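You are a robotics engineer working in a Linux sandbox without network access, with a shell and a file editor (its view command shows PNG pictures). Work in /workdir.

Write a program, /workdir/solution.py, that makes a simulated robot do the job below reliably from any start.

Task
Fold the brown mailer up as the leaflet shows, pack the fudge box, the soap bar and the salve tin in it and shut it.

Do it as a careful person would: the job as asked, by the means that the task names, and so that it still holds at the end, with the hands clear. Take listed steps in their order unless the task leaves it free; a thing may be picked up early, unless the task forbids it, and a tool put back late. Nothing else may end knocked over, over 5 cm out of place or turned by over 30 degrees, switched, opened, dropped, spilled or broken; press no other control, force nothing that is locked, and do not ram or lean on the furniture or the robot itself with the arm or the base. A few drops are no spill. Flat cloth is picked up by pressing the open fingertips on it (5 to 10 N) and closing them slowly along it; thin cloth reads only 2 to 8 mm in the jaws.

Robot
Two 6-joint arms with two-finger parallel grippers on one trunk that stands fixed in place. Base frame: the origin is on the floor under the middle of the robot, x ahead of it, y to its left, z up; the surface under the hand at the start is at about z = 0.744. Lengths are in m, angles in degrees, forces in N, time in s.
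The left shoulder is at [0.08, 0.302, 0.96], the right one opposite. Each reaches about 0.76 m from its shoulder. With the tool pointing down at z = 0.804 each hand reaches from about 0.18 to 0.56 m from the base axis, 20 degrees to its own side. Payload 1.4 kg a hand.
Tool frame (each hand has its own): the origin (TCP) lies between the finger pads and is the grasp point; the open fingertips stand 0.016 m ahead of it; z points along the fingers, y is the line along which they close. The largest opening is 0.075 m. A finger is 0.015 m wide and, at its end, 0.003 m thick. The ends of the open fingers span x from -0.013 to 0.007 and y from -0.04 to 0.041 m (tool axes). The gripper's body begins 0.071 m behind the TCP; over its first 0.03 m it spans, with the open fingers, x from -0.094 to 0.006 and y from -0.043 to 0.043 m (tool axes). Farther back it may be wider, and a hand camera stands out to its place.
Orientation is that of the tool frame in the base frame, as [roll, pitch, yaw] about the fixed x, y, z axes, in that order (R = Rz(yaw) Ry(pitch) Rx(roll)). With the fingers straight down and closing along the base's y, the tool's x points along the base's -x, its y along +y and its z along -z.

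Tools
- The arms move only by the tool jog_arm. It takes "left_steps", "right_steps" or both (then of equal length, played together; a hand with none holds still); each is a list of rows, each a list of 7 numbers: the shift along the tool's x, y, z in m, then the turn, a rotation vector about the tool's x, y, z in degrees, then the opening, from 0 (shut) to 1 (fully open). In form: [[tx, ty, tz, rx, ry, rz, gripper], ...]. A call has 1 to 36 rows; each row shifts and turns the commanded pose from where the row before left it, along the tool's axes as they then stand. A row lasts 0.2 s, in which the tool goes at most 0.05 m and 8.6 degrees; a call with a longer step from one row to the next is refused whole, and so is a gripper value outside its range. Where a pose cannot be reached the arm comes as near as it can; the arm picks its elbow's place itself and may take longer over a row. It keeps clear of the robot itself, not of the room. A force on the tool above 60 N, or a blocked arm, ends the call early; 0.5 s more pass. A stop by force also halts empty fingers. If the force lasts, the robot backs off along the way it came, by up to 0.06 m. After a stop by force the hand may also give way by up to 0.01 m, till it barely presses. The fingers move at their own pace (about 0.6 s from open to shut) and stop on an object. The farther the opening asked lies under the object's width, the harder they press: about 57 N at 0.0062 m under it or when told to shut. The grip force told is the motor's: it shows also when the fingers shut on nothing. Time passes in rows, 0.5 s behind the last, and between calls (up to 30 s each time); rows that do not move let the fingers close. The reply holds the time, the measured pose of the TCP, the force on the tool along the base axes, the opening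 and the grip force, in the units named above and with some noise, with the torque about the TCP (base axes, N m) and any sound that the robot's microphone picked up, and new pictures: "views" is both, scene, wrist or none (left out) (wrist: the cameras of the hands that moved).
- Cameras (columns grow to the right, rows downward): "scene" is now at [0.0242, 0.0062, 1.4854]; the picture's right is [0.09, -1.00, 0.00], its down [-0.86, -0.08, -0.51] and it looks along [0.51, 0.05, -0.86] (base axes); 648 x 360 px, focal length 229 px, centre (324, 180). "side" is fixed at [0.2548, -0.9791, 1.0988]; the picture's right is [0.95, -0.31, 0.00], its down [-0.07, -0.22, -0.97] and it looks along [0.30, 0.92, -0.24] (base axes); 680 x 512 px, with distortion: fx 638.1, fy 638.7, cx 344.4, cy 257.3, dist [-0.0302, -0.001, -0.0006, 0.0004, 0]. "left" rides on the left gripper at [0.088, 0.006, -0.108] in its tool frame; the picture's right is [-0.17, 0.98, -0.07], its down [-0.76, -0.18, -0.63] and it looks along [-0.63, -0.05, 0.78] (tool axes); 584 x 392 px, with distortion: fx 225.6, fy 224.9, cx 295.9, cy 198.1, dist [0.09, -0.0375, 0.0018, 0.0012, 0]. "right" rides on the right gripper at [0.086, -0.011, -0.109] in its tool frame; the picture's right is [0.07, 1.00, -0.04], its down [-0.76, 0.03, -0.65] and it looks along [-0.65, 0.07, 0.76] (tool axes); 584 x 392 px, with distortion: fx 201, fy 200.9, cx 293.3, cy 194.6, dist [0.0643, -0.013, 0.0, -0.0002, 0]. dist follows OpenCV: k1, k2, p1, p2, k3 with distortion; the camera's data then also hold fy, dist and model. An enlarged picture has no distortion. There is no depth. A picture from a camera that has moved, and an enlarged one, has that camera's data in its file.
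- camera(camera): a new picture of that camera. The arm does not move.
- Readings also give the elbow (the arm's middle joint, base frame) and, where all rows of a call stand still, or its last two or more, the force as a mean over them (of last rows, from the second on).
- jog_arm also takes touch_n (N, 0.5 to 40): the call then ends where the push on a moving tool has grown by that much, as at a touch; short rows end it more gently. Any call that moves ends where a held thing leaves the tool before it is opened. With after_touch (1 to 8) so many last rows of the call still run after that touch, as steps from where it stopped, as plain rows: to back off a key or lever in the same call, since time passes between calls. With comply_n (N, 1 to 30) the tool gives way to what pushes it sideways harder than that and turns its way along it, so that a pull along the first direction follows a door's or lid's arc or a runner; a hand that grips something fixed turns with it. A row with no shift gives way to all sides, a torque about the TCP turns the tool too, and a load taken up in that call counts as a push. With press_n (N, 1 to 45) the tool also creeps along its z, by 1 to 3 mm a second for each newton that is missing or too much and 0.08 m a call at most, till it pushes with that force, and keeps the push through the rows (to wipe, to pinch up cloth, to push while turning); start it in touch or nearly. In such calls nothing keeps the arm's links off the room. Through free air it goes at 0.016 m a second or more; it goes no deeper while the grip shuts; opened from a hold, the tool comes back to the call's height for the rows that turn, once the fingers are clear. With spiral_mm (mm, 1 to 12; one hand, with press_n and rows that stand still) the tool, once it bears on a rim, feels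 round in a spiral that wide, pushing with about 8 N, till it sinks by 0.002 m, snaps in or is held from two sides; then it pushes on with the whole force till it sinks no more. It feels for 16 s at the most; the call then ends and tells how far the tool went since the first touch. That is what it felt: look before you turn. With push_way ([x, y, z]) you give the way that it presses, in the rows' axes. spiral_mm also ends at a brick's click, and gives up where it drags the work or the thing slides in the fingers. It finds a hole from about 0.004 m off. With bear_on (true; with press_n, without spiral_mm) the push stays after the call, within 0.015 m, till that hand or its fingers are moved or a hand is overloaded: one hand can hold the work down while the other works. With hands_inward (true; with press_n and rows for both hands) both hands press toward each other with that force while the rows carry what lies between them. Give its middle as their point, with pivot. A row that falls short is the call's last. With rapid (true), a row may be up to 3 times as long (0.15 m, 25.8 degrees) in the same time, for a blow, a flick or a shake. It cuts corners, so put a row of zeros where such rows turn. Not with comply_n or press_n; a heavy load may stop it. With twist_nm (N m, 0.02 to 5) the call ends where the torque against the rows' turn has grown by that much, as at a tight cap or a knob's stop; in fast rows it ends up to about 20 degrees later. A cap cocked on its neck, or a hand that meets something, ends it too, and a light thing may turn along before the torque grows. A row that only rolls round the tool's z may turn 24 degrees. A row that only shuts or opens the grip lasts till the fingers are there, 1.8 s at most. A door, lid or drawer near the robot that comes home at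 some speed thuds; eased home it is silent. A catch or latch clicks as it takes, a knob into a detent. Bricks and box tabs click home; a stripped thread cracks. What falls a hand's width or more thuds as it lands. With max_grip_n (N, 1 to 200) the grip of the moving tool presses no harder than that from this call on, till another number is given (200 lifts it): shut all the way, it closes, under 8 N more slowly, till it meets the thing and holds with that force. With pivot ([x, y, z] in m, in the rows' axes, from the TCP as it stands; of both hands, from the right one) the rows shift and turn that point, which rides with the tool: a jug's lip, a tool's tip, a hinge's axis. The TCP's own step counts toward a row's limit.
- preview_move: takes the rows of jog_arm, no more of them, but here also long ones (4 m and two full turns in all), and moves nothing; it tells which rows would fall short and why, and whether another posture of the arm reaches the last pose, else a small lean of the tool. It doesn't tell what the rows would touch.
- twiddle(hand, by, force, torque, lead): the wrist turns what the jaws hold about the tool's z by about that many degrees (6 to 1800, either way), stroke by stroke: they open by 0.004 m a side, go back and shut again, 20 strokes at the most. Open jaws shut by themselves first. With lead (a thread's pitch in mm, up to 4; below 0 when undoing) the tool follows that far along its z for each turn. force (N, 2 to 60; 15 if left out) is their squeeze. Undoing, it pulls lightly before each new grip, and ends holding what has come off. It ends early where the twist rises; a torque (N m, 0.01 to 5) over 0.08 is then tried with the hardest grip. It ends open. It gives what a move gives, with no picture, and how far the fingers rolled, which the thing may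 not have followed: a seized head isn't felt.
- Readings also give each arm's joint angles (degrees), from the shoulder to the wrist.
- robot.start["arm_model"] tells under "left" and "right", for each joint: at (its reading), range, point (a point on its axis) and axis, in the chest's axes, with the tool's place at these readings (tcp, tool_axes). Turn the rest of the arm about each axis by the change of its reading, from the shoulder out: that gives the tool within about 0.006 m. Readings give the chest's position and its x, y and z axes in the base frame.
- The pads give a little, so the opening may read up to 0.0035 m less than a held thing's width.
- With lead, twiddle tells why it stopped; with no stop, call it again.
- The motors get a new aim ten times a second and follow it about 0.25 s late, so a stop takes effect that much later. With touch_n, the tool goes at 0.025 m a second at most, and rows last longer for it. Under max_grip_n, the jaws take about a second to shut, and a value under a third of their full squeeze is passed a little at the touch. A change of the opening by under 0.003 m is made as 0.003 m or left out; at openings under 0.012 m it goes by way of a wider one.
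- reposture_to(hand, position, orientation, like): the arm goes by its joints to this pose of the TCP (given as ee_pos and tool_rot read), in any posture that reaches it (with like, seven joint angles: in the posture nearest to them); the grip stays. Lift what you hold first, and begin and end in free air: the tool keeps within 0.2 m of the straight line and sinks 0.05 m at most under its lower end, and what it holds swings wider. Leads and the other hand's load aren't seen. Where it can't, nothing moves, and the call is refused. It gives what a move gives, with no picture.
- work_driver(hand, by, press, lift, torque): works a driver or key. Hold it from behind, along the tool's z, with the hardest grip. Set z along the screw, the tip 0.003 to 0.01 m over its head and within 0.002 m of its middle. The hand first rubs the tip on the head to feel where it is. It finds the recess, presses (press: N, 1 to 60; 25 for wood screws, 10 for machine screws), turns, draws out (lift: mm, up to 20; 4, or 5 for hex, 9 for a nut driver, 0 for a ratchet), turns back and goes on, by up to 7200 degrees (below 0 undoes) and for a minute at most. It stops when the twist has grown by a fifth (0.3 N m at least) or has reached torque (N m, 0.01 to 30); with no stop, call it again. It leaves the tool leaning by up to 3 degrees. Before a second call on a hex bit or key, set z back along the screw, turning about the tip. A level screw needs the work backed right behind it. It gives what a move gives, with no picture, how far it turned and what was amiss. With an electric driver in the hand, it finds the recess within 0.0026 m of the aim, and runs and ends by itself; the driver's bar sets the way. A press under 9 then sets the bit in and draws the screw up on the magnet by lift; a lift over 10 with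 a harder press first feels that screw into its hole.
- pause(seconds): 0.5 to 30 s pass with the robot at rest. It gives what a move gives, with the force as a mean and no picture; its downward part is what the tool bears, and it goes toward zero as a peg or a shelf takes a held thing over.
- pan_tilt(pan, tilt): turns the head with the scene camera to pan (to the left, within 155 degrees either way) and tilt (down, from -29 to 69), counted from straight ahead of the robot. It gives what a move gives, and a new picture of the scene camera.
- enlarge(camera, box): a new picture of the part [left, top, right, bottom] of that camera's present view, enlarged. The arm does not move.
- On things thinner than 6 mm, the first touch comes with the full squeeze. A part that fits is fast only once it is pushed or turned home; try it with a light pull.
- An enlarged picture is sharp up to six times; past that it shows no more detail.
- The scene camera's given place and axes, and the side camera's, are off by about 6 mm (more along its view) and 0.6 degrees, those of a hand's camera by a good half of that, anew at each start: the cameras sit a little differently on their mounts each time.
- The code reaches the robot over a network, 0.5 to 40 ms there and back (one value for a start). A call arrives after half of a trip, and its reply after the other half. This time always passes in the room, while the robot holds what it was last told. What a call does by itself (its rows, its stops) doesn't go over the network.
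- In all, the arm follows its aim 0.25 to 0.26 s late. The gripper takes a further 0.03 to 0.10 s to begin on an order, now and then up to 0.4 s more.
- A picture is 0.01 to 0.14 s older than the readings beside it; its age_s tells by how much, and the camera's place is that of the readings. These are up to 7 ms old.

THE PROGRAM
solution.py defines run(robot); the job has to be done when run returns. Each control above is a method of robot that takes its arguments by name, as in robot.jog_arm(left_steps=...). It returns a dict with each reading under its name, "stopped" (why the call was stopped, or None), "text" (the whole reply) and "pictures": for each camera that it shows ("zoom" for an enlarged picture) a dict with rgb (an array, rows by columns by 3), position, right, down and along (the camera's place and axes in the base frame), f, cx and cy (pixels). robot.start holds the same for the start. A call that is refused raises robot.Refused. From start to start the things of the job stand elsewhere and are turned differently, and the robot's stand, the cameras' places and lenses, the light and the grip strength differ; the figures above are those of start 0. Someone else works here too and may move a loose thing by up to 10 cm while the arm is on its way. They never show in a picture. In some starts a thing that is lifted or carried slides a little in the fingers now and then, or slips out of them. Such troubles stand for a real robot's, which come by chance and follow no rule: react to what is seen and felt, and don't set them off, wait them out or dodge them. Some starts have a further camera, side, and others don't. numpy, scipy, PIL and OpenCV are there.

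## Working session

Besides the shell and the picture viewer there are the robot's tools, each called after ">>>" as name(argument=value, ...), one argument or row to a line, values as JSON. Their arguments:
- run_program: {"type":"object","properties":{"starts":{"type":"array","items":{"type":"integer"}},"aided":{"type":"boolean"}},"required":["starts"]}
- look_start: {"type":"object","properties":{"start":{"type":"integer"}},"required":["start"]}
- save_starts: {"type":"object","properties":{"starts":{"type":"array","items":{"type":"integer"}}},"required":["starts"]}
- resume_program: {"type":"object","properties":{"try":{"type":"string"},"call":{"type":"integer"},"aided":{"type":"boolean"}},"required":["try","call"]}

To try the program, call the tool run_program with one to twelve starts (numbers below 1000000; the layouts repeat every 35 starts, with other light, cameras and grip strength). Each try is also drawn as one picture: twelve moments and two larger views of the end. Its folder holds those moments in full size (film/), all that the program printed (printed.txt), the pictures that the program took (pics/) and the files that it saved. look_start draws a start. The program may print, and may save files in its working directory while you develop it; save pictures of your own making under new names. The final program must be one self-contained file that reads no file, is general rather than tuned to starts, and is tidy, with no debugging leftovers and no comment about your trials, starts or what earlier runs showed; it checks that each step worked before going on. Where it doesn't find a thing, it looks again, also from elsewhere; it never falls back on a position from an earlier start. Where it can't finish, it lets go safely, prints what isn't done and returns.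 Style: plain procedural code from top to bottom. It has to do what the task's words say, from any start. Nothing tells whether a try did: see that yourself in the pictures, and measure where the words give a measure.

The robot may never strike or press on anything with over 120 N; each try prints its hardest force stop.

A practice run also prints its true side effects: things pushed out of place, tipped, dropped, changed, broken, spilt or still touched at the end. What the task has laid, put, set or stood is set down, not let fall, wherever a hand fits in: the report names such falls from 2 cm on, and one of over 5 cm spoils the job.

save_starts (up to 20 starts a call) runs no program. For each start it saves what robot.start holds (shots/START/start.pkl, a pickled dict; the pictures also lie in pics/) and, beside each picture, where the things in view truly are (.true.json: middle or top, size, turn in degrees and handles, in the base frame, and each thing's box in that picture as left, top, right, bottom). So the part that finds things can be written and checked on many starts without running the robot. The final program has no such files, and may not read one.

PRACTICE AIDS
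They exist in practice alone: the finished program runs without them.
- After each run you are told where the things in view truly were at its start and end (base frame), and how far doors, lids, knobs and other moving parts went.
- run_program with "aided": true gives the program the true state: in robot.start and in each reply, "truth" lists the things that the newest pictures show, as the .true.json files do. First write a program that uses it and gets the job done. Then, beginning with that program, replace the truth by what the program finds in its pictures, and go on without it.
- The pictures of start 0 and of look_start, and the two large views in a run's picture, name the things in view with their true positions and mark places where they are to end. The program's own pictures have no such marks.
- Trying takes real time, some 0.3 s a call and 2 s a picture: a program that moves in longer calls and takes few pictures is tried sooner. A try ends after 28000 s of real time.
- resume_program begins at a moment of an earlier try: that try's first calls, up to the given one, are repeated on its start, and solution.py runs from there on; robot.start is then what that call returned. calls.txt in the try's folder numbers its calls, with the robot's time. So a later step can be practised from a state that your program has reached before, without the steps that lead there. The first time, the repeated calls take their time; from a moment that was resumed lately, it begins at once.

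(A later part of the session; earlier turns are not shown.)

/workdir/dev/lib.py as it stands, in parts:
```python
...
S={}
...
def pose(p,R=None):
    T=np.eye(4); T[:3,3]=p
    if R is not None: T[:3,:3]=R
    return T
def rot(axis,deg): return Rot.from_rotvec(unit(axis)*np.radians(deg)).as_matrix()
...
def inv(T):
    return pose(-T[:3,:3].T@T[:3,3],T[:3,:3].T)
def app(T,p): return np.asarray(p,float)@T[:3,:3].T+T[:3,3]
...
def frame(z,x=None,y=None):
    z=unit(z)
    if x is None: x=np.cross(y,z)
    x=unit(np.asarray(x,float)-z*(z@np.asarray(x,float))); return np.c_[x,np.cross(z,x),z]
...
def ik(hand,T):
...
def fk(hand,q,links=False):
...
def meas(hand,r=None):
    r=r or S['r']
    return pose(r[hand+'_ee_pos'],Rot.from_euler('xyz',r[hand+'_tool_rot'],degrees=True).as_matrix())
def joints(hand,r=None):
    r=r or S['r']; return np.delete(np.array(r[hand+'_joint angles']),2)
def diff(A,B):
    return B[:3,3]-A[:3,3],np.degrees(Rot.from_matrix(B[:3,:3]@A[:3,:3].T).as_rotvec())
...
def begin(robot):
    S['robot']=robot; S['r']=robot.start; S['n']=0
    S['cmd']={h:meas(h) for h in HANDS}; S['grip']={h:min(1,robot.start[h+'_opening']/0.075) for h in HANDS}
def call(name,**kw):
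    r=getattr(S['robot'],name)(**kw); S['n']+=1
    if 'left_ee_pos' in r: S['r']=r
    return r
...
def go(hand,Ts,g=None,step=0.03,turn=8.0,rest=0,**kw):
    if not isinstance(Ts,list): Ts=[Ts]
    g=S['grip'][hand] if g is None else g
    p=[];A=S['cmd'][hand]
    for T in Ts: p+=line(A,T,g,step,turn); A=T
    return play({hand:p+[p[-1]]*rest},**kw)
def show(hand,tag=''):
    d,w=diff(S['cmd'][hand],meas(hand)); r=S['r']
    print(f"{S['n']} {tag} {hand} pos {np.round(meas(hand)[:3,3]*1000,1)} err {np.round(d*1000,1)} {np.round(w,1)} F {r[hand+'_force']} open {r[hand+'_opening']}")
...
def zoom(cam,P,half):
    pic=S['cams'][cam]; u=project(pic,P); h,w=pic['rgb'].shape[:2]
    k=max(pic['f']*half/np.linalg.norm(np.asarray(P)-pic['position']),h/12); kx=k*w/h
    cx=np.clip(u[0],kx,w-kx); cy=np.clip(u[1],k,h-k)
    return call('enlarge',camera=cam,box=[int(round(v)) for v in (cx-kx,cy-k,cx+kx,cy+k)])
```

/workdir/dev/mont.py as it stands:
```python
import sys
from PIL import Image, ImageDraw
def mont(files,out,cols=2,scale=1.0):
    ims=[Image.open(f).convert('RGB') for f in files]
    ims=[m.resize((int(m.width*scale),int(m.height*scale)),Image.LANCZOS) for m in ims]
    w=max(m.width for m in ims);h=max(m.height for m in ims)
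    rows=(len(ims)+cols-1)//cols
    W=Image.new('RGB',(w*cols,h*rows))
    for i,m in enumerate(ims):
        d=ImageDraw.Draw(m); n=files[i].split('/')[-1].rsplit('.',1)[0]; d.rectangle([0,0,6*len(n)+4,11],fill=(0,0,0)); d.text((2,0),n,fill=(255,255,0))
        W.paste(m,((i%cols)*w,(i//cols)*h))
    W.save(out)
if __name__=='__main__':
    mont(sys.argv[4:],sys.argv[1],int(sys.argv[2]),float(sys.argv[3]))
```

View /workdir/pics/m.png

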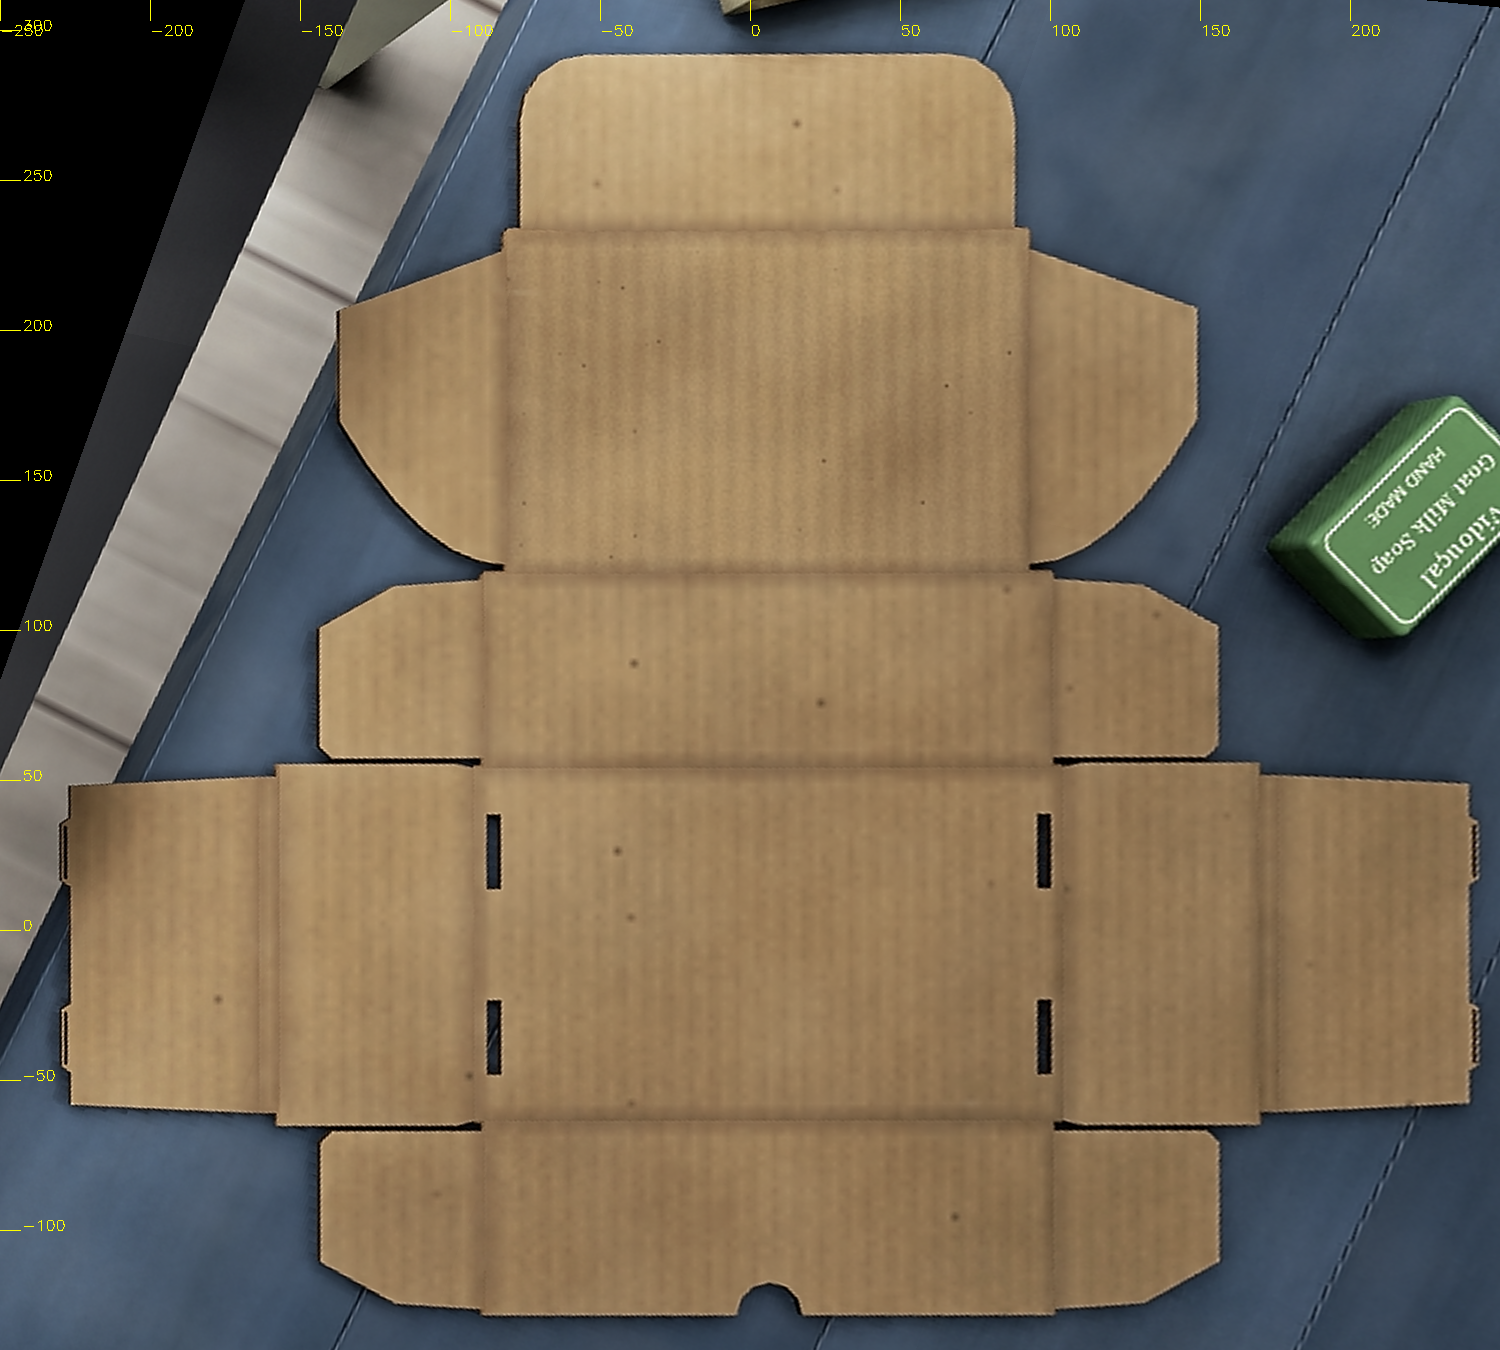

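```bash
cd /workdir && cat >> dev/lib.py <<'E'
def truth(r=None,tag='',quiet=False):
    r=r or call('camera',camera='scene')
    T={t['name'].replace('brown mailer ','').replace('brown mailer','base'):t for t in r.get('truth',[])}
    S.setdefault('truth',{}).update(T)
    if not quiet:
        b=T.get('base')
        print(S['n'],tag,f"t={S['r']['t']}",(b['centre'],b['yaw'],b['tilt']) if b else '',{''.join(w[0] for w in k.split()):v['now'] for k,v in T.items() if abs(v.get('now',0))>0.4})
    return T
def true_mailer():
    b=S['truth']['base']; return pose([*b['centre'][:2],b['foot_top_z'][0]],rot(Z,b['yaw']))
def at(p,R,tip=(0,0,0.016)):
    return pose(np.asarray(p,float)-R@np.asarray(tip,float),R)
def mm(*v): return np.array(v,float)/1000
def save():
    pickle.dump({k:v for k,v in S.items() if k not in('robot',)},open(f"S{S['n']}.pkl",'wb')); print('saved at',S['n'])
def load(robot,run,n):
    S.update(pickle.load(open(f'/workdir/runs/{run}/S{n}.pkl','rb'))); S['robot']=robot
E
cat > solution.py <<'E'
import sys; sys.path.insert(0,'/workdir/dev')
from lib import *
def run(robot):
    begin(robot); S['cams']=robot.start['pictures']; truth(robot.start); M=true_mailer()
    RL=frame([0,-np.sin(0.5),-np.cos(0.5)],x=-X)
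    RR=frame([0,np.sin(0.7),-np.cos(0.7)],x=-X)
    tipR=mm(-3,-39,16)
    go('right',M@at(mm(-40,-140,60),RR,tipR),1)
    go('left',M@at(mm(0,40,30),RL),0)
    for z in (14,10,6,2,-2,-6,-10):
        go('left',M@at(mm(0,40,z),RL),rest=2); show('left',z)
    for z in (14,10,6,2,-2,-6,-10):
        go('right',M@at(mm(-40,-140,z),RR,tipR),rest=2); show('right',z)
    zoom('side',app(M,mm(-40,-130,10)),0.05)
    zoom('scene',app(M,mm(-40,-130,10)),0.05)
    call('camera',camera='right');call('camera',camera='left'); call('camera',camera='side'); truth()
    save()
E
cat > dev/v.sh <<'E'
#!/bin/bash
# v.sh cols scale [tail n | sed range] [run]
R=${4:-$(ls -d /workdir/runs/* | tail -1)}
python3 /workdir/dev/mont.py /workdir/pics/m.png $1 $2 $(ls $R/pics/*.png | grep -v /000_ | sed -n "${3:-p}")
E
chmod +x dev/v.sh
```

```text
(no output)
```

>>> run_program(
  starts=[0],
  aided=true,
)

```text
start 0: the program ran to its end; ended at 21 s after 22 calls; force stops 0; side effects: farm box is still touched; picture: runs/007_start0/film.png
truly, at the start (base frame, m): brown mailer middle [0.446, 0.127, 0.745], turned 25.0 degrees; fudge box middle [0.326, 0.448, 0.754], turned 38.0 degrees; brown mailer inside top [0.444, 0.131, 0.747], turned 25.0 degrees; soap bar middle [0.573, 0.342, 0.754], turned -110.0 degrees; salve tin middle [0.327, -0.161, 0.754], turned -31.0 degrees; brown mailer left inner wall middle [0.263, 0.042, 0.745], turned to -0.0 degrees (shut 90.0, open 0.0); brown mailer tuck flap middle [0.333, 0.37, 0.745], turned to -0.0 degrees (shut 90.0, open 0.0); brown mailer left wall top middle [0.295, 0.057, 0.745], turned to -0.0 degrees (shut 90.0, open 0.0); brown mailer lid middle [0.369, 0.292, 0.745], turned to -0.0 degrees (shut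 90.0, open 0.0); brown mailer left outer wall middle [0.327, 0.072, 0.745], turned to -0.0 degrees (shut 90.0, open 0.0); brown mailer left front ear middle [0.374, -0.006, 0.745], turned to -0.0 degrees (shut 90.0, open 0.0); brown mailer right lid wing middle [0.47, 0.339, 0.745], turned to 0.0 degrees (shut 90.0, open 0.0); brown mailer left lid wing middle [0.268, 0.245, 0.745], turned to 0.0 degrees (shut 90.0, open 0.0); brown mailer back wall middle [0.407, 0.21, 0.745], turned to -0.0 degrees (shut 90.0, open 0.0); brown mailer left back ear middle [0.298, 0.158, 0.745], turned to 0.0 degrees (shut 90.0, open 0.0); brown mailer right back ear middle [0.518, 0.26, 0.745], turned to 0.0 degrees (shut 90.0, open 0.0)
truly, at the end (base frame, m): brown mailer middle [0.449, 0.122, 0.745], turned 25.0 degrees; fudge box middle [0.326, 0.448, 0.754], turned 38.0 degrees; brown mailer inside top [0.447, 0.126, 0.747], turned 25.0 degrees; soap bar middle [0.573, 0.342, 0.754], turned -110.0 degrees; salve tin middle [0.327, -0.161, 0.754], turned -31.0 degrees; brown mailer back wall middle [0.411, 0.206, 0.745], turned to -0.0 degrees (shut 90.0, open 0.0); brown mailer front wall middle [0.487, 0.039, 0.746], turned to 0.0 degrees (shut 90.0, open 0.0); brown mailer left front ear middle [0.376, -0.01, 0.746], turned to 0.0 degrees (shut 90.0, open 0.0); brown mailer right back ear middle [0.522, 0.255, 0.746], turned to 0.0 degrees (shut 90.0, open 0.0); brown mailer lid middle [0.373, 0.287, 0.745], turned to 0.0 degrees (shut 90.0, open 0.0); brown mailer left back ear middle [0.301, 0.154, 0.746], turned to 0.0 degrees (shut 90.0, open 0.0); brown mailer right outer wall middle [0.568, 0.177, 0.746], turned to 0.0 degrees (shut 90.0, open 0.0); brown mailer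 left outer wall middle [0.33, 0.068, 0.746], turned to 0.0 degrees (shut 90.0, open 0.0); brown mailer right front ear middle [0.597, 0.091, 0.746], turned to 0.0 degrees (shut 90.0, open 0.0); brown mailer right lid wing middle [0.474, 0.334, 0.746], turned to 0.0 degrees (shut 90.0, open 0.0); brown mailer right wall top middle [0.601, 0.192, 0.746], turned to -0.0 degrees (shut 90.0, open 0.0)
truly, parts that move: brown mailer left inner wall turns from 90 (shut) to 0 (open) degrees: -0 at the start, -0 to -0 on the way, -0 at the end; brown mailer tuck flap turns from 90 (shut) to 0 (open) degrees: -0 at the start, -0 to -0 on the way, -0 at the end; brown mailer left wall top turns from 90 (shut) to 0 (open) degrees: -0 at the start, -0 to -0 on the way, -0 at the end; brown mailer lid turns from 90 (shut) to 0 (open) degrees: -0 at the start, -0 to -0 on the way, 0 at the end; brown mailer left outer wall turns from 90 (shut) to 0 (open) degrees: -0 at the start, -0 to -0 on the way, 0 at the end; brown mailer left front ear turns from 90 (shut) to 0 (open) degrees: -0 at the start, -0 to -0 on the way, 0 at the end; brown mailer right lid wing turns from 90 (shut) to 0 (open) degrees: 0 at the start, 0 to 0 on the way, 0 at the end; brown mailer left lid wing turns from 90 (shut) to 0 (open) degrees: 0 at the start, 0 to 0 on the way, 0 at the end
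0  t=0.0 ([0.446, 0.127, 0.745], 25.0, 0) {}
3 14 left pos [427.1 172.  773.6] err [1.2 1.8 1.6] [ 0.1 -0.2  0.1] F [-0.4, 0.7, 0.5] open 0.0
4 10 left pos [427.4 171.8 770.2] err [1.5 1.6 2.2] [ 0.2 -0.3  0.1] F [0.5, 1.1, 0.0] open 0.0
5 6 left pos [427.9 171.4 765.8] err [2.  1.2 1.8] [ 0.1 -0.3  0.1] F [-0.5, 0.8, -0.1] open 0.0
6 2 left pos [427.1 171.5 762. ] err [1.2 1.3 2. ] [ 0.1 -0.2  0.1] F [1.2, 0.4, 0.7] open 0.0
7 -2 left pos [428.1 171.3 760.2] err [2.2 1.1 4.2] [-0.1 -0.5 -0. ] F [-1.1, 0.3, 1.5] open 0.0
8 -6 left pos [429.2 169.6 759.9] err [ 3.3 -0.6  7.9] [-0.7 -0.9 -0.1] F [-0.6, 0.2, 0.9] open 0.0
9 -10 left pos [431.1 167.9 759.5] err [ 5.2 -2.3 11.5] [-1.4 -1.2 -0.2] F [-1.6, 0.5, 3.8] open 0.0
10 14 right pos [456.7  -2.1 791.2] err [-1.2 -1.7 -4.2] [-0.7  0.5  0.1] F [1.0, -0.2, 2.7] open 0.0749
11 10 right pos [456.7  -1.9 790.9] err [-1.2 -1.5 -0.5] [-0.5  0.3  0.1] F [0.5, 0.0, 1.4] open 0.0749
12 6 right pos [456.9  -2.1 790.5] err [-1.  -1.7  3.1] [-0.4  0.2  0.1] F [1.7, -0.3, 1.8] open 0.0749
13 2 right pos [456.7  -1.6 790.3] err [-1.2 -1.2  6.9] [-0.4  0.2  0. ] F [-1.2, -1.4, 2.8] open 0.0749
14 -2 right pos [457.   -1.6 790. ] err [-0.9 -1.2 10.6] [-0.3  0.3  0. ] F [3.5, 0.3, 4.3] open 0.0749
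15 -6 right pos [457.   -1.3 790.3] err [-0.9 -0.9 14.9] [-0.2  0.5 -0.1] F [2.3, -0.9, 3.9] open 0.0749
16 -10 right pos [457.   -1.5 789.8] err [-0.9 -1.1 18.4] [-0.   0.5 -0.2] F [1.3, -1.9, 5.9] open 0.0749
22  t=20.5 ([0.449, 0.122, 0.745], 25.0, 0) {}
saved at 22
```

```bash
cd /workdir && dev/v.sh 3 0.75
```

```text
(no output)
```

View /workdir/pics/m.png

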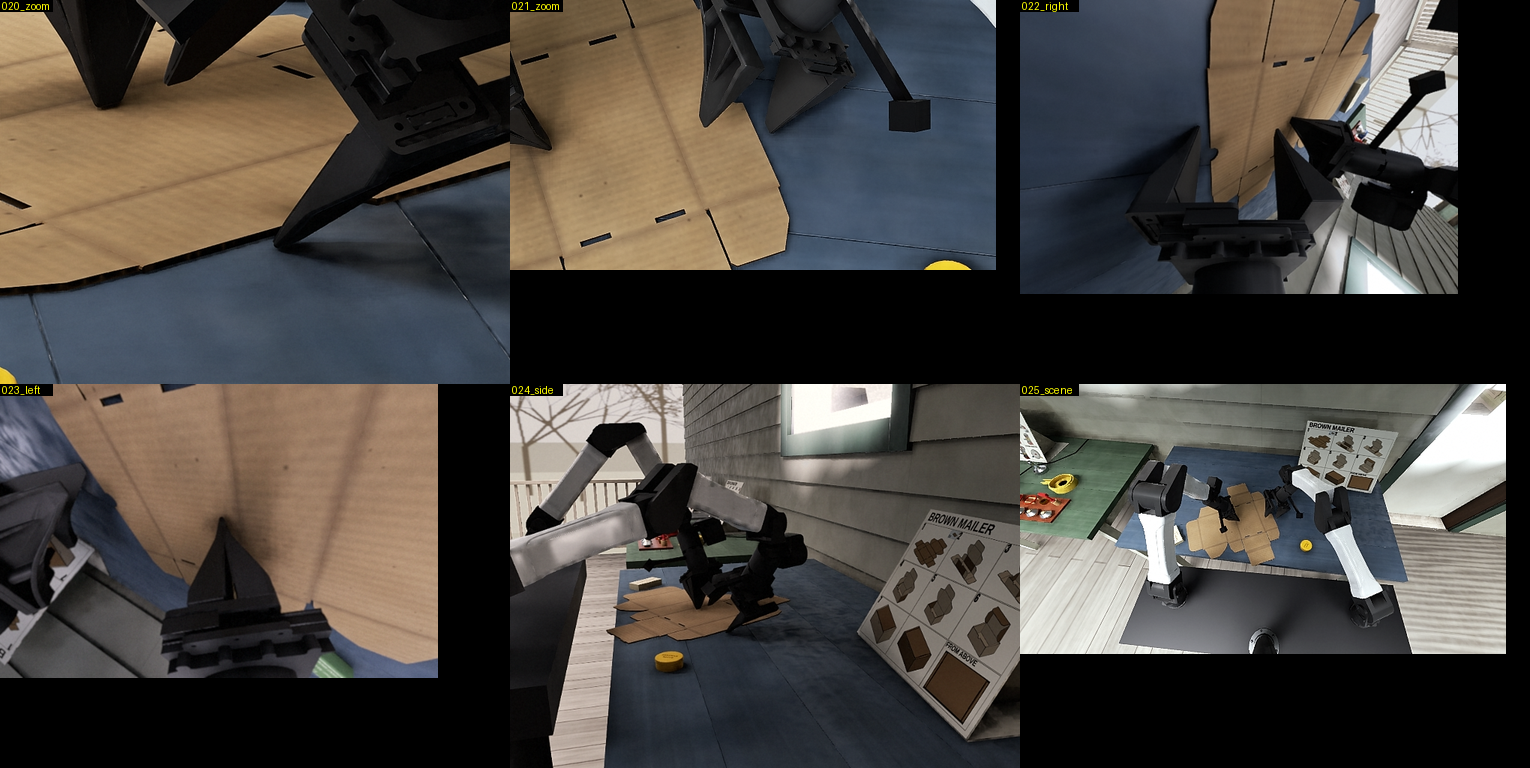

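```bash
cd /workdir && cat >> dev/lib.py <<'E'
KP=np.array([80,80,80,10,10,10.])
def jac(hand,q,tip=(0,0,0)):
    T=fk(hand,q)@pose(tip); J=np.zeros((6,6))
    for i in range(6):
        d,w=diff(T,fk(hand,q+np.eye(6)[i]*0.01)@pose(tip)); J[:,i]=np.r_[d/np.radians(0.01),w/0.01]
    return J
def loaded(hand,T,F,tip=(0,0,0.016)):
    q=ik(hand,T)
    return fk(hand,q+np.degrees(jac(hand,q,tip)[:3].T@np.asarray(F,float)/KP))
def torques(hand):
    q=joints(hand); r=S['r']
    w=np.r_[r.get(hand+'_mean force',r[hand+'_force']),r[hand+'_moment']]
    print('   dq',np.round(q-ik(hand,S['cmd'][hand]),1),'tau',np.round(jac(hand,q).T@w,2))
E
cat > solution.py <<'E'
import sys; sys.path.insert(0,'/workdir/dev')
from lib import *
def run(robot):
    load(robot,'007_start0',22); M=true_mailer()
    RL=frame([0,-np.sin(0.5),-np.cos(0.5)],x=-X)
    RR=frame([0,np.sin(0.7),-np.cos(0.7)],x=-X)
    tipR=mm(-3,-39,16)
    TL=meas('left')
    for f in (4,8,12,16,10):
        go('left',loaded('left',TL,[0,0,-f]),rest=4); show('left',f); torques('left')
    truth(); M=true_mailer()
    for y in (-130,-120,-110,-100):
        go('right',loaded('right',M@at(mm(-40,y,8.5),RR,tipR),[0,0,-1.5],tipR),step=0.004,rest=2); show('right',y); print(app(inv(M)@meas('right'),tipR)*1000); truth()
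    zoom('side',app(M,mm(-40,-130,10)),0.05)
    call('enlarge',camera='right',box=[150,100,270,180])
    save()
    for z in (10,15,20,25,30,35):
        go('right',M@at(mm(-40,-100,z),RR,tipR),step=0.004,rest=2); show('right',z); print(app(inv(M)@meas('right'),tipR)*1000); truth()
        if z in (20,35):
            zoom('side',app(M,mm(-40,-130,10)),0.05)
            call('enlarge',camera='right',box=[150,100,270,180])
    save()
E
```

```text
(no output)
```

>>> resume_program(
  try="007_start0",
  call=22,
  aided=true,
)

```text
start 0: the program ran to its end; ended at 43 s after 32 calls; force stops 0; side effects: farm box is still touched; picture: runs/008_start0/film.png
truly, at the start (base frame, m): brown mailer middle [0.446, 0.127, 0.745], turned 25.0 degrees; fudge box middle [0.326, 0.448, 0.754], turned 38.0 degrees; brown mailer inside top [0.444, 0.131, 0.747], turned 25.0 degrees; soap bar middle [0.573, 0.342, 0.754], turned -110.0 degrees; salve tin middle [0.327, -0.161, 0.754], turned -31.0 degrees; brown mailer left inner wall middle [0.263, 0.042, 0.745], turned to -0.0 degrees (shut 90.0, open 0.0); brown mailer tuck flap middle [0.333, 0.37, 0.745], turned to -0.0 degrees (shut 90.0, open 0.0); brown mailer left wall top middle [0.295, 0.057, 0.745], turned to -0.0 degrees (shut 90.0, open 0.0); brown mailer lid middle [0.369, 0.292, 0.745], turned to -0.0 degrees (shut 90.0, open 0.0); brown mailer left outer wall middle [0.327, 0.072, 0.745], turned to -0.0 degrees (shut 90.0, open 0.0); brown mailer left front ear middle [0.374, -0.006, 0.745], turned to -0.0 degrees (shut 90.0, open 0.0); brown mailer right lid wing middle [0.47, 0.339, 0.745], turned to 0.0 degrees (shut 90.0, open 0.0); brown mailer left lid wing middle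 [0.268, 0.245, 0.745], turned to 0.0 degrees (shut 90.0, open 0.0); brown mailer back wall middle [0.407, 0.21, 0.745], turned to -0.0 degrees (shut 90.0, open 0.0); brown mailer left back ear middle [0.298, 0.158, 0.745], turned to 0.0 degrees (shut 90.0, open 0.0); brown mailer right back ear middle [0.518, 0.26, 0.745], turned to 0.0 degrees (shut 90.0, open 0.0)
truly, at the end (base frame, m): brown mailer middle [0.447, 0.125, 0.745], turned 24.0 degrees; fudge box middle [0.326, 0.448, 0.754], turned 38.0 degrees; brown mailer inside top [0.446, 0.128, 0.747], turned 24.0 degrees; soap bar middle [0.573, 0.342, 0.754], turned -110.0 degrees; salve tin middle [0.327, -0.161, 0.754], turned -31.0 degrees; brown mailer back wall middle [0.411, 0.209, 0.745], turned to 0.0 degrees (shut 90.0, open 0.0); brown mailer front wall middle [0.484, 0.041, 0.745], turned to -0.0 degrees (shut 90.0, open 0.0); brown mailer left front ear middle [0.372, -0.007, 0.746], turned to 0.0 degrees (shut 90.0, open 0.0); brown mailer right back ear middle [0.522, 0.256, 0.746], turned to 0.0 degrees (shut 90.0, open 0.0); brown mailer lid middle [0.375, 0.291, 0.745], turned to -0.0 degrees (shut 90.0, open 0.0); brown mailer left back ear middle [0.3, 0.159, 0.746], turned to 0.0 degrees (shut 90.0, open 0.0); brown mailer left outer wall middle [0.327, 0.072, 0.745], turned to -0.0 degrees (shut 90.0, open 0.0); brown mailer right outer wall middle [0.567, 0.177, 0.746], turned to 0.0 degrees (shut 90.0, open 0.0); brown mailer left wall top middle [0.294, 0.058, 0.745], turned to 0.0 degrees (shut 90.0, open 0.0); brown mailer right lid wing middle [0.476, 0.336, 0.746], turned to 0.0 degrees (shut 90.0, open 0.0); brown mailer right wall top middle [0.6, 0.191, 0.746], turned to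 -0.0 degrees (shut 90.0, open 0.0)
truly, parts that move: brown mailer left inner wall turns from 90 (shut) to 0 (open) degrees: -0 at the start, -0 to -0 on the way, -0 at the end; brown mailer tuck flap turns from 90 (shut) to 0 (open) degrees: -0 at the start, -0 to -0 on the way, -0 at the end; brown mailer left wall top turns from 90 (shut) to 0 (open) degrees: -0 at the start, -0 to -0 on the way, 0 at the end; brown mailer lid turns from 90 (shut) to 0 (open) degrees: -0 at the start, -0 to -0 on the way, -0 at the end; brown mailer left outer wall turns from 90 (shut) to 0 (open) degrees: -0 at the start, -0 to -0 on the way, -0 at the end; brown mailer left front ear turns from 90 (shut) to 0 (open) degrees: -0 at the start, -0 to -0 on the way, 0 at the end; brown mailer right lid wing turns from 90 (shut) to 0 (open) degrees: 0 at the start, 0 to 0 on the way, 0 at the end; brown mailer left lid wing turns from 90 (shut) to 0 (open) degrees: 0 at the start, 0 to 0 on the way, 0 at the end
82  0.23]
25 12 left pos [430.9 170.2 757.8] err [ 28.9 -18.4  33.4] [-6.9 -5.7 -0.1] F [0.8, -0.1, 11.6] open 0.0
   dq [-0.1 -3.1 -1.6 -2.2 -6.2  1.3] tau [ 0.11 -4.26 -2.39 -0.4  -1.09  0.26]
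26 16 left pos [430.  169.7 757.1] err [ 38.7 -26.2  43. ] [-9.2 -7.6 -0.1] F [0.7, 1.2, 15.7] open 0.0
   dq [-0.  -4.1 -2.1 -2.9 -8.2  1.8] tau [-0.01 -5.86 -3.21 -0.55 -1.44  0.34]
27 10 left pos [430.8 169.2 758. ] err [ 23.6 -15.8  28.1] [-5.7 -4.8 -0.2] F [-1.7, 0.0, 9.9] open 0.0
   dq [-0.  -2.5 -1.3 -1.8 -5.2  1.2] tau [ 0.12 -2.96 -1.37 -0.11 -0.87  0.18]
28  t=28.3 ([0.449, 0.122, 0.745], 25.0, 0) {}
29 -130 right pos [456.8  -1.  790.5] err [ 0.4 -2.6  7.4] [ 0.6  0.7 -0.5] F [-1.5, -1.5, 2.4] open 0.0751
[ -42.4065 -134.2464    9.077 ]
30  t=30.1 ([0.449, 0.122, 0.745], 25.0, 0) {}
31 -120 right pos [457.    1.5 789.5] err [ 4.8 -9.1  6.4] [-0.2  0.2 -1.1] F [2.8, -2.5, 2.8] open 0.0749
[ -41.3147 -132.741     8.427 ]
32  t=31.7 ([0.449, 0.122, 0.745], 25.0, 0) {}
33 -110 right pos [455.6   8.6 788.8] err [  7.7 -11.    5.8] [-0.9 -0.7 -0.9] F [1.6, -2.2, 2.5] open 0.0751
[ -39.2333 -126.3583    8.1084]
34  t=33.2 ([0.449, 0.122, 0.745], 25.0, 0) {}
35 -100 right pos [454.7  15.2 788.2] err [ 11.1 -13.4   5.2] [-1.2 -1.2 -1.2] F [3.4, -2.1, 2.8] open 0.0751
[ -37.1837 -120.3333    7.7071]
36  t=34.8 ([0.447, 0.125, 0.745], 24.0, 0) {}
saved at 38
39 10 right pos [454.5  15.5 788.4] err [ 10.5 -15.4  -3. ] [-2.2 -1.4 -1.2] F [-1.4, -4.9, 0.4] open 0.0751
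[ -37.2146 -120.1103    7.9865]
40  t=36.4 ([0.447, 0.125, 0.745], 24.0, 0) {}
41 15 right pos [446.1  28.  794.7] err [ 2.1 -2.9 -1.7] [-1.2 -1.1  0.3] F [-1.6, -0.9, 0.2] open 0.0751
[ -38.9258 -104.4469   13.892 ]
42  t=37.7 ([0.447, 0.125, 0.745], 24.0, 0) {}
43 20 right pos [444.   29.4 797.4] err [-0.  -1.5 -4. ] [-0.5 -0.1  0.1] F [-0.5, 0.2, 0.2] open 0.0751
[ -40.6963 -101.6571   16.2071]
44  t=39.1 ([0.447, 0.125, 0.745], 24.0, 0) {}
47 25 right pos [444.8  29.6 802.9] err [ 0.8 -1.3 -3.5] [-0.4 -0.3  0.1] F [-1.4, -0.5, -0.2] open 0.0751
[ -39.7569 -101.8137   21.7175]
48  t=40.5 ([0.447, 0.125, 0.745], 24.0, 0) {}
49 30 right pos [444.6  29.6 807.1] err [ 0.6 -1.3 -4.3] [-0.5 -0.2  0.1] F [-0.2, -0.6, -0.6] open 0.0751
[ -40.003  -101.7293   25.9123]
50  t=41.9 ([0.447, 0.125, 0.745], 24.0, 0) {}
51 35 right pos [444.4  29.4 812.7] err [ 0.4 -1.5 -3.7] [-0.5 -0.1  0. ] F [-0.5, -0.8, -0.8] open 0.0751
[ -40.3684 -101.8313   31.5071]
52  t=43.2 ([0.447, 0.125, 0.745], 24.0, 0) {}
saved at 54
```

```bash
cd /workdir && dev/v.sh 3 0.7; ls runs; tail -2 runs/008*/calls.txt
```

```text
002_start1
004_start0
005_start0
006_start0
007_start0
008_start0
53 43.2 s enlarge
54 43.3 s enlarge
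```

View /workdir/pics/m.png

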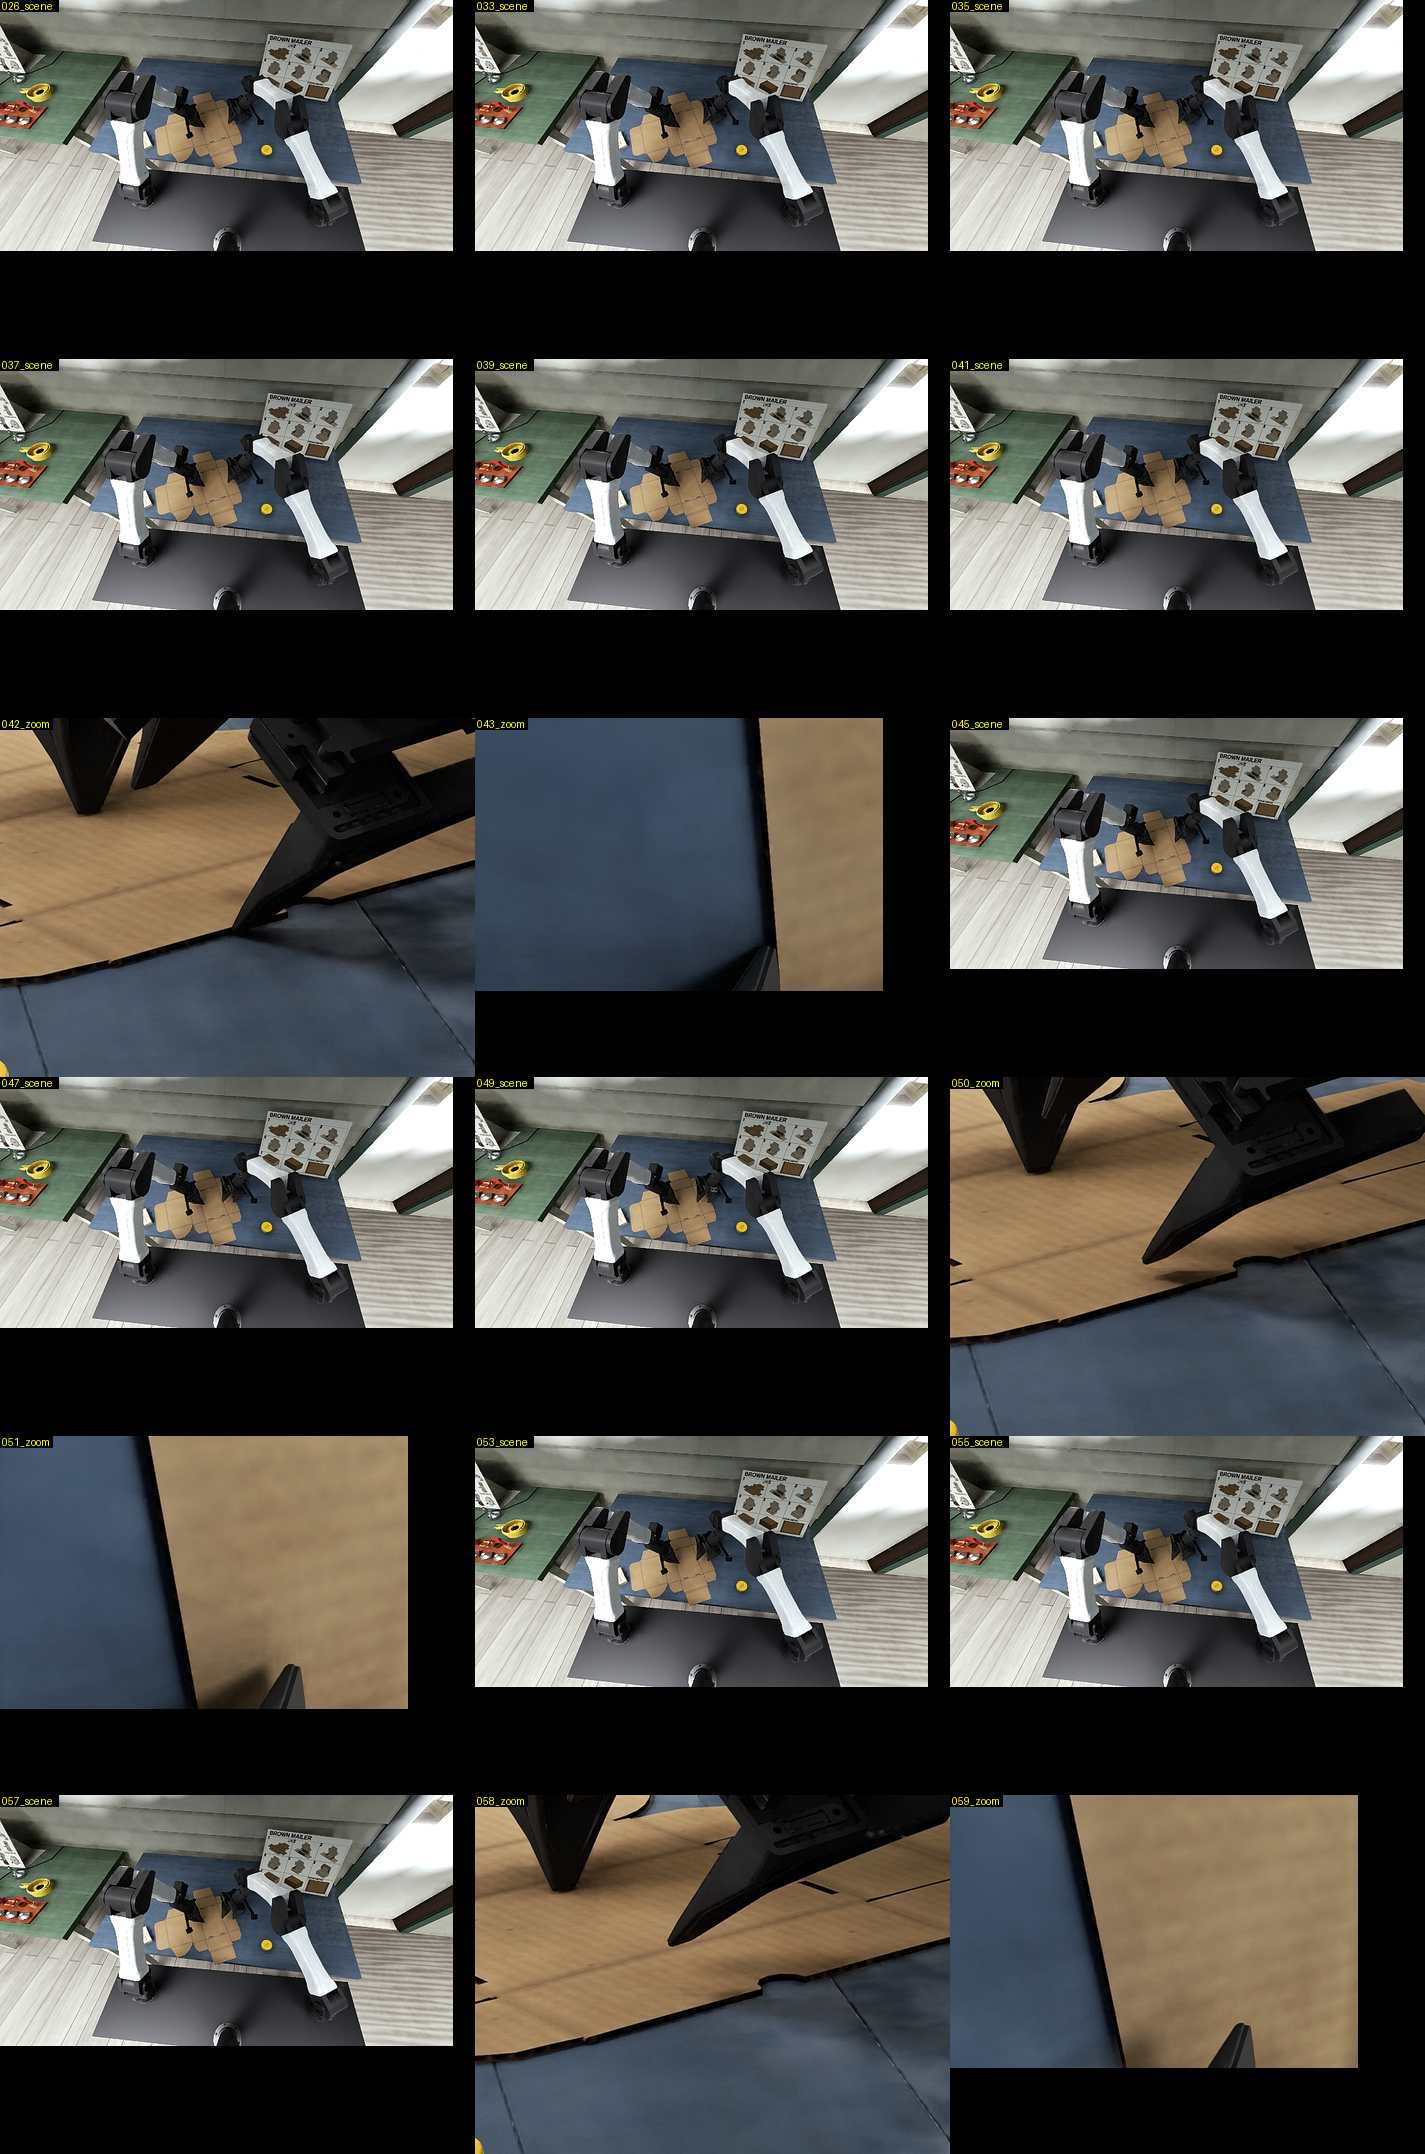

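```bash
cd /workdir && cat > solution.py <<'E'
import sys; sys.path.insert(0,'/workdir/dev')
from lib import *
def run(robot):
    load(robot,'008_start0',54); 
    tipR=mm(-3,-38,16); h='right'
    go('left',loaded('left',meas('left'),[0,0,-15]))
    for tilt in (30,20,10,0):
        truth(quiet=True); M=true_mailer(); Rm=M[:3,:3]
        a=np.radians(tilt); RR=frame([0,np.sin(a),-np.cos(a)],x=-X)
        tip=lambda: app(inv(M)@meas(h),tipR)*1000
        go(h,M@at(mm(-30,-145,30),RR,tipR))
        go(h,M@at(mm(-30,-145,-3),RR,tipR),step=0.006,rest=1); z0=tip()[2]
        go(h,loaded(h,M@at(mm(-30,-122,z0),RR,tipR),Rm@[0,5,-2],tipR),step=0.005,rest=1); p=tip(); print('tilt',tilt,p)
        for angs in ((0,2,4,6),(8,10,12),(15,18,21)):
            go(h,[loaded(h,M@at(mm(*p)+0.064*np.array([0,1-np.cos(b),np.sin(b)]),RR,tipR),Rm@rot(X,-np.degrees(b))@[0,5,0],tipR) for b in np.radians(angs)],step=0.002,rest=1)
            print(tip()); T=truth()
        if T.get('front wall',{}).get('now',0)>5: break
    zoom('side',app(M,mm(-40,-130,10)),0.05)
    save()
E
cat > dev/v.sh <<'E'
#!/bin/bash
# v.sh cols scale [grep] [sed range] [run]
R=${5:-$(ls -d /workdir/runs/* | tail -1)}
rm -f /workdir/pics/m.png
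python3 /workdir/dev/mont.py /workdir/pics/m.png $1 $2 $(ls $R/pics/*.png | grep -v /000_ | grep -E "${3:-.}" | sed -n "${4:-p}")
E
```

```text
(no output)
```

>>> resume_program(
  try="008_start0",
  call=54,
  aided=true,
)

```text
start 0: the program crashed; ended at 47 s after 4 calls; force stops 0; side effects: farm box is still touched; picture: runs/009_start0/film.png
truly, at the start (base frame, m): brown mailer middle [0.446, 0.127, 0.745], turned 25.0 degrees; fudge box middle [0.326, 0.448, 0.754], turned 38.0 degrees; brown mailer inside top [0.444, 0.131, 0.747], turned 25.0 degrees; soap bar middle [0.573, 0.342, 0.754], turned -110.0 degrees; salve tin middle [0.327, -0.161, 0.754], turned -31.0 degrees; brown mailer left inner wall middle [0.263, 0.042, 0.745], turned to -0.0 degrees (shut 90.0, open 0.0); brown mailer tuck flap middle [0.333, 0.37, 0.745], turned to -0.0 degrees (shut 90.0, open 0.0); brown mailer left wall top middle [0.295, 0.057, 0.745], turned to -0.0 degrees (shut 90.0, open 0.0); brown mailer lid middle [0.369, 0.292, 0.745], turned to -0.0 degrees (shut 90.0, open 0.0); brown mailer left outer wall middle [0.327, 0.072, 0.745], turned to -0.0 degrees (shut 90.0, open 0.0); brown mailer left front ear middle [0.374, -0.006, 0.745], turned to -0.0 degrees (shut 90.0, open 0.0); brown mailer right lid wing middle [0.47, 0.339, 0.745], turned to 0.0 degrees (shut 90.0, open 0.0); brown mailer left lid wing middle [0.268, 0.245, 0.745], turned to 0.0 degrees (shut 90.0, open 0.0); brown mailer back wall middle [0.407, 0.21, 0.745], turned to -0.0 degrees (shut 90.0, open 0.0); brown mailer left back ear middle [0.298, 0.158, 0.745], turned to 0.0 degrees (shut 90.0, open 0.0); brown mailer right back ear middle [0.518, 0.26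, 0.745], turned to 0.0 degrees (shut 90.0, open 0.0)
truly, at the end (base frame, m): brown mailer middle [0.447, 0.125, 0.745], turned 24.0 degrees; fudge box middle [0.326, 0.448, 0.754], turned 38.0 degrees; brown mailer inside top [0.446, 0.128, 0.747], turned 24.0 degrees; soap bar middle [0.573, 0.342, 0.754], turned -110.0 degrees; salve tin middle [0.327, -0.161, 0.754], turned -31.0 degrees; brown mailer back wall middle [0.411, 0.209, 0.745], turned to 0.0 degrees (shut 90.0, open 0.0); brown mailer front wall middle [0.484, 0.041, 0.745], turned to -0.0 degrees (shut 90.0, open 0.0); brown mailer left front ear middle [0.372, -0.007, 0.746], turned to 0.0 degrees (shut 90.0, open 0.0); brown mailer right back ear middle [0.522, 0.256, 0.746], turned to 0.0 degrees (shut 90.0, open 0.0); brown mailer lid middle [0.375, 0.291, 0.745], turned to -0.0 degrees (shut 90.0, open 0.0); brown mailer left back ear middle [0.3, 0.159, 0.746], turned to 0.0 degrees (shut 90.0, open 0.0); brown mailer right outer wall middle [0.567, 0.177, 0.746], turned to 0.0 degrees (shut 90.0, open 0.0); brown mailer left outer wall middle [0.327, 0.072, 0.745], turned to -0.0 degrees (shut 90.0, open 0.0); brown mailer right front ear middle [0.595, 0.09, 0.746], turned to 0.0 degrees (shut 90.0, open 0.0); brown mailer right lid wing middle [0.476, 0.336, 0.746], turned to 0.0 degrees (shut 90.0, open 0.0); brown mailer right wall top middle [0.6, 0.191, 0.746], turned to -0.0 degrees (shut 90.0, open 0.0)
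truly, parts that move: brown mailer left inner wall turns from 90 (shut) to 0 (open) degrees: -0 at the start, -0 to -0 on the way, -0 at the end; brown mailer tuck flap turns from 90 (shut) to 0 (open) degrees: -0 at the start, -0 to -0 on the way, -0 at the end; brown mailer left wall top turns from 90 (shut) to 0 (open) degrees: -0 at the start, -0 to -0 on the way, 0 at the end; brown mailer lid turns from 90 (shut) to 0 (open) degrees: -0 at the start, -0 to -0 on the way, -0 at the end; brown mailer left outer wall turns from 90 (shut) to 0 (open) degrees: -0 at the start, -0 to -0 on the way, -0 at the end; brown mailer left front ear turns from 90 (shut) to 0 (open) degrees: -0 at the start, -0 to -0 on the way, 0 at the end; brown mailer right lid wing turns from 90 (shut) to 0 (open) degrees: 0 at the start, 0 to 0 on the way, 0 at the end; brown mailer left lid wing turns from 90 (shut) to 0 (open) degrees: 0 at the start, 0 to 0 on the way, 0 at the end
Traceback (most recent call last):
  File "solution.py", line 13, in run
    go(h,loaded(h,M@at(mm(-30,-122,z0),RR,tipR),Rm@[0,5,-2],tipR),step=0.005,rest=1); p=tip(); print('tilt',tilt,p)
         ~~~~~~^^^^^^^^^^^^^^^^^^^^^^^^^^^^^^^^^^^^^^^^^^^^^^^^^^
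  File "/workdir/dev/lib.py", line 140, in loaded
    return fk(hand,q+np.degrees(jac(hand,q,tip)[:3].T@np.asarray(F,float)/KP))
                                ~~~^^^^^^^^^^^^
  File "/workdir/dev/lib.py", line 134, in jac
    T=fk(hand,q)@pose(tip); J=np.zeros((6,6))
      ~~^^^^^^^^
  File "/workdir/dev/lib.py", line 44, in fk
    T1=pose([0.06,0.3*s,0.96],rot(Z,-s*q[0]))
                                       ~^^^
TypeError: 'NoneType' object is not subscriptable
```

```bash
cd /workdir && cat > solution.py <<'E'
import sys; sys.path.insert(0,'/workdir/dev')
from lib import *
def run(robot):
    begin(robot); S['cams']=robot.start['pictures']; truth(robot.start); M=true_mailer()
    RL=frame([0,-np.sin(0.6),-np.cos(0.6)],x=-X)
    go('right',pose([0.3,-0.15,0.9],S['cmd']['right'][:3,:3]))
    go('left',M@at(mm(-30,45,30),RL),0)
    go('left',M@at(mm(-30,45,-8),RL),step=0.005)
    tipR=mm(-3,-38,16); h='right'
    go('left',loaded('left',meas('left'),[0,0,-15]))
    save()
    for tilt in (30,20,10,0):
        truth(quiet=True); M=true_mailer(); Rm=M[:3,:3]
        a=np.radians(tilt); RR=frame([0,np.sin(a),-np.cos(a)],x=-X)
        tip=lambda: app(inv(M)@meas(h),tipR)*1000
        go(h,M@at(mm(-30,-145,30),RR,tipR))
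        go(h,M@at(mm(-30,-145,-12),RR,tipR),step=0.006,rest=1); z0=tip()[2]
        go(h,loaded(h,M@at(mm(-30,-122,z0),RR,tipR),Rm@[0,5,-2],tipR),step=0.005,rest=1); p=tip(); print('tilt',tilt,p)
        for angs in ((0,2,4,6),(8,10,12),(15,18,21)):
            go(h,[loaded(h,M@at(mm(*p)+0.064*np.array([0,1-np.cos(b),np.sin(b)]),RR,tipR),Rm@rot(X,-np.degrees(b))@[0,5,0],tipR) for b in np.radians(angs)],step=0.002,rest=1)
            print(tip()); T=truth(call('camera',camera='right'))
        if T.get('front wall',{}).get('now',0)>5: break
    zoom('side',app(M,mm(-40,-130,10)),0.1)
    save()
E
```

```text
(no output)
```

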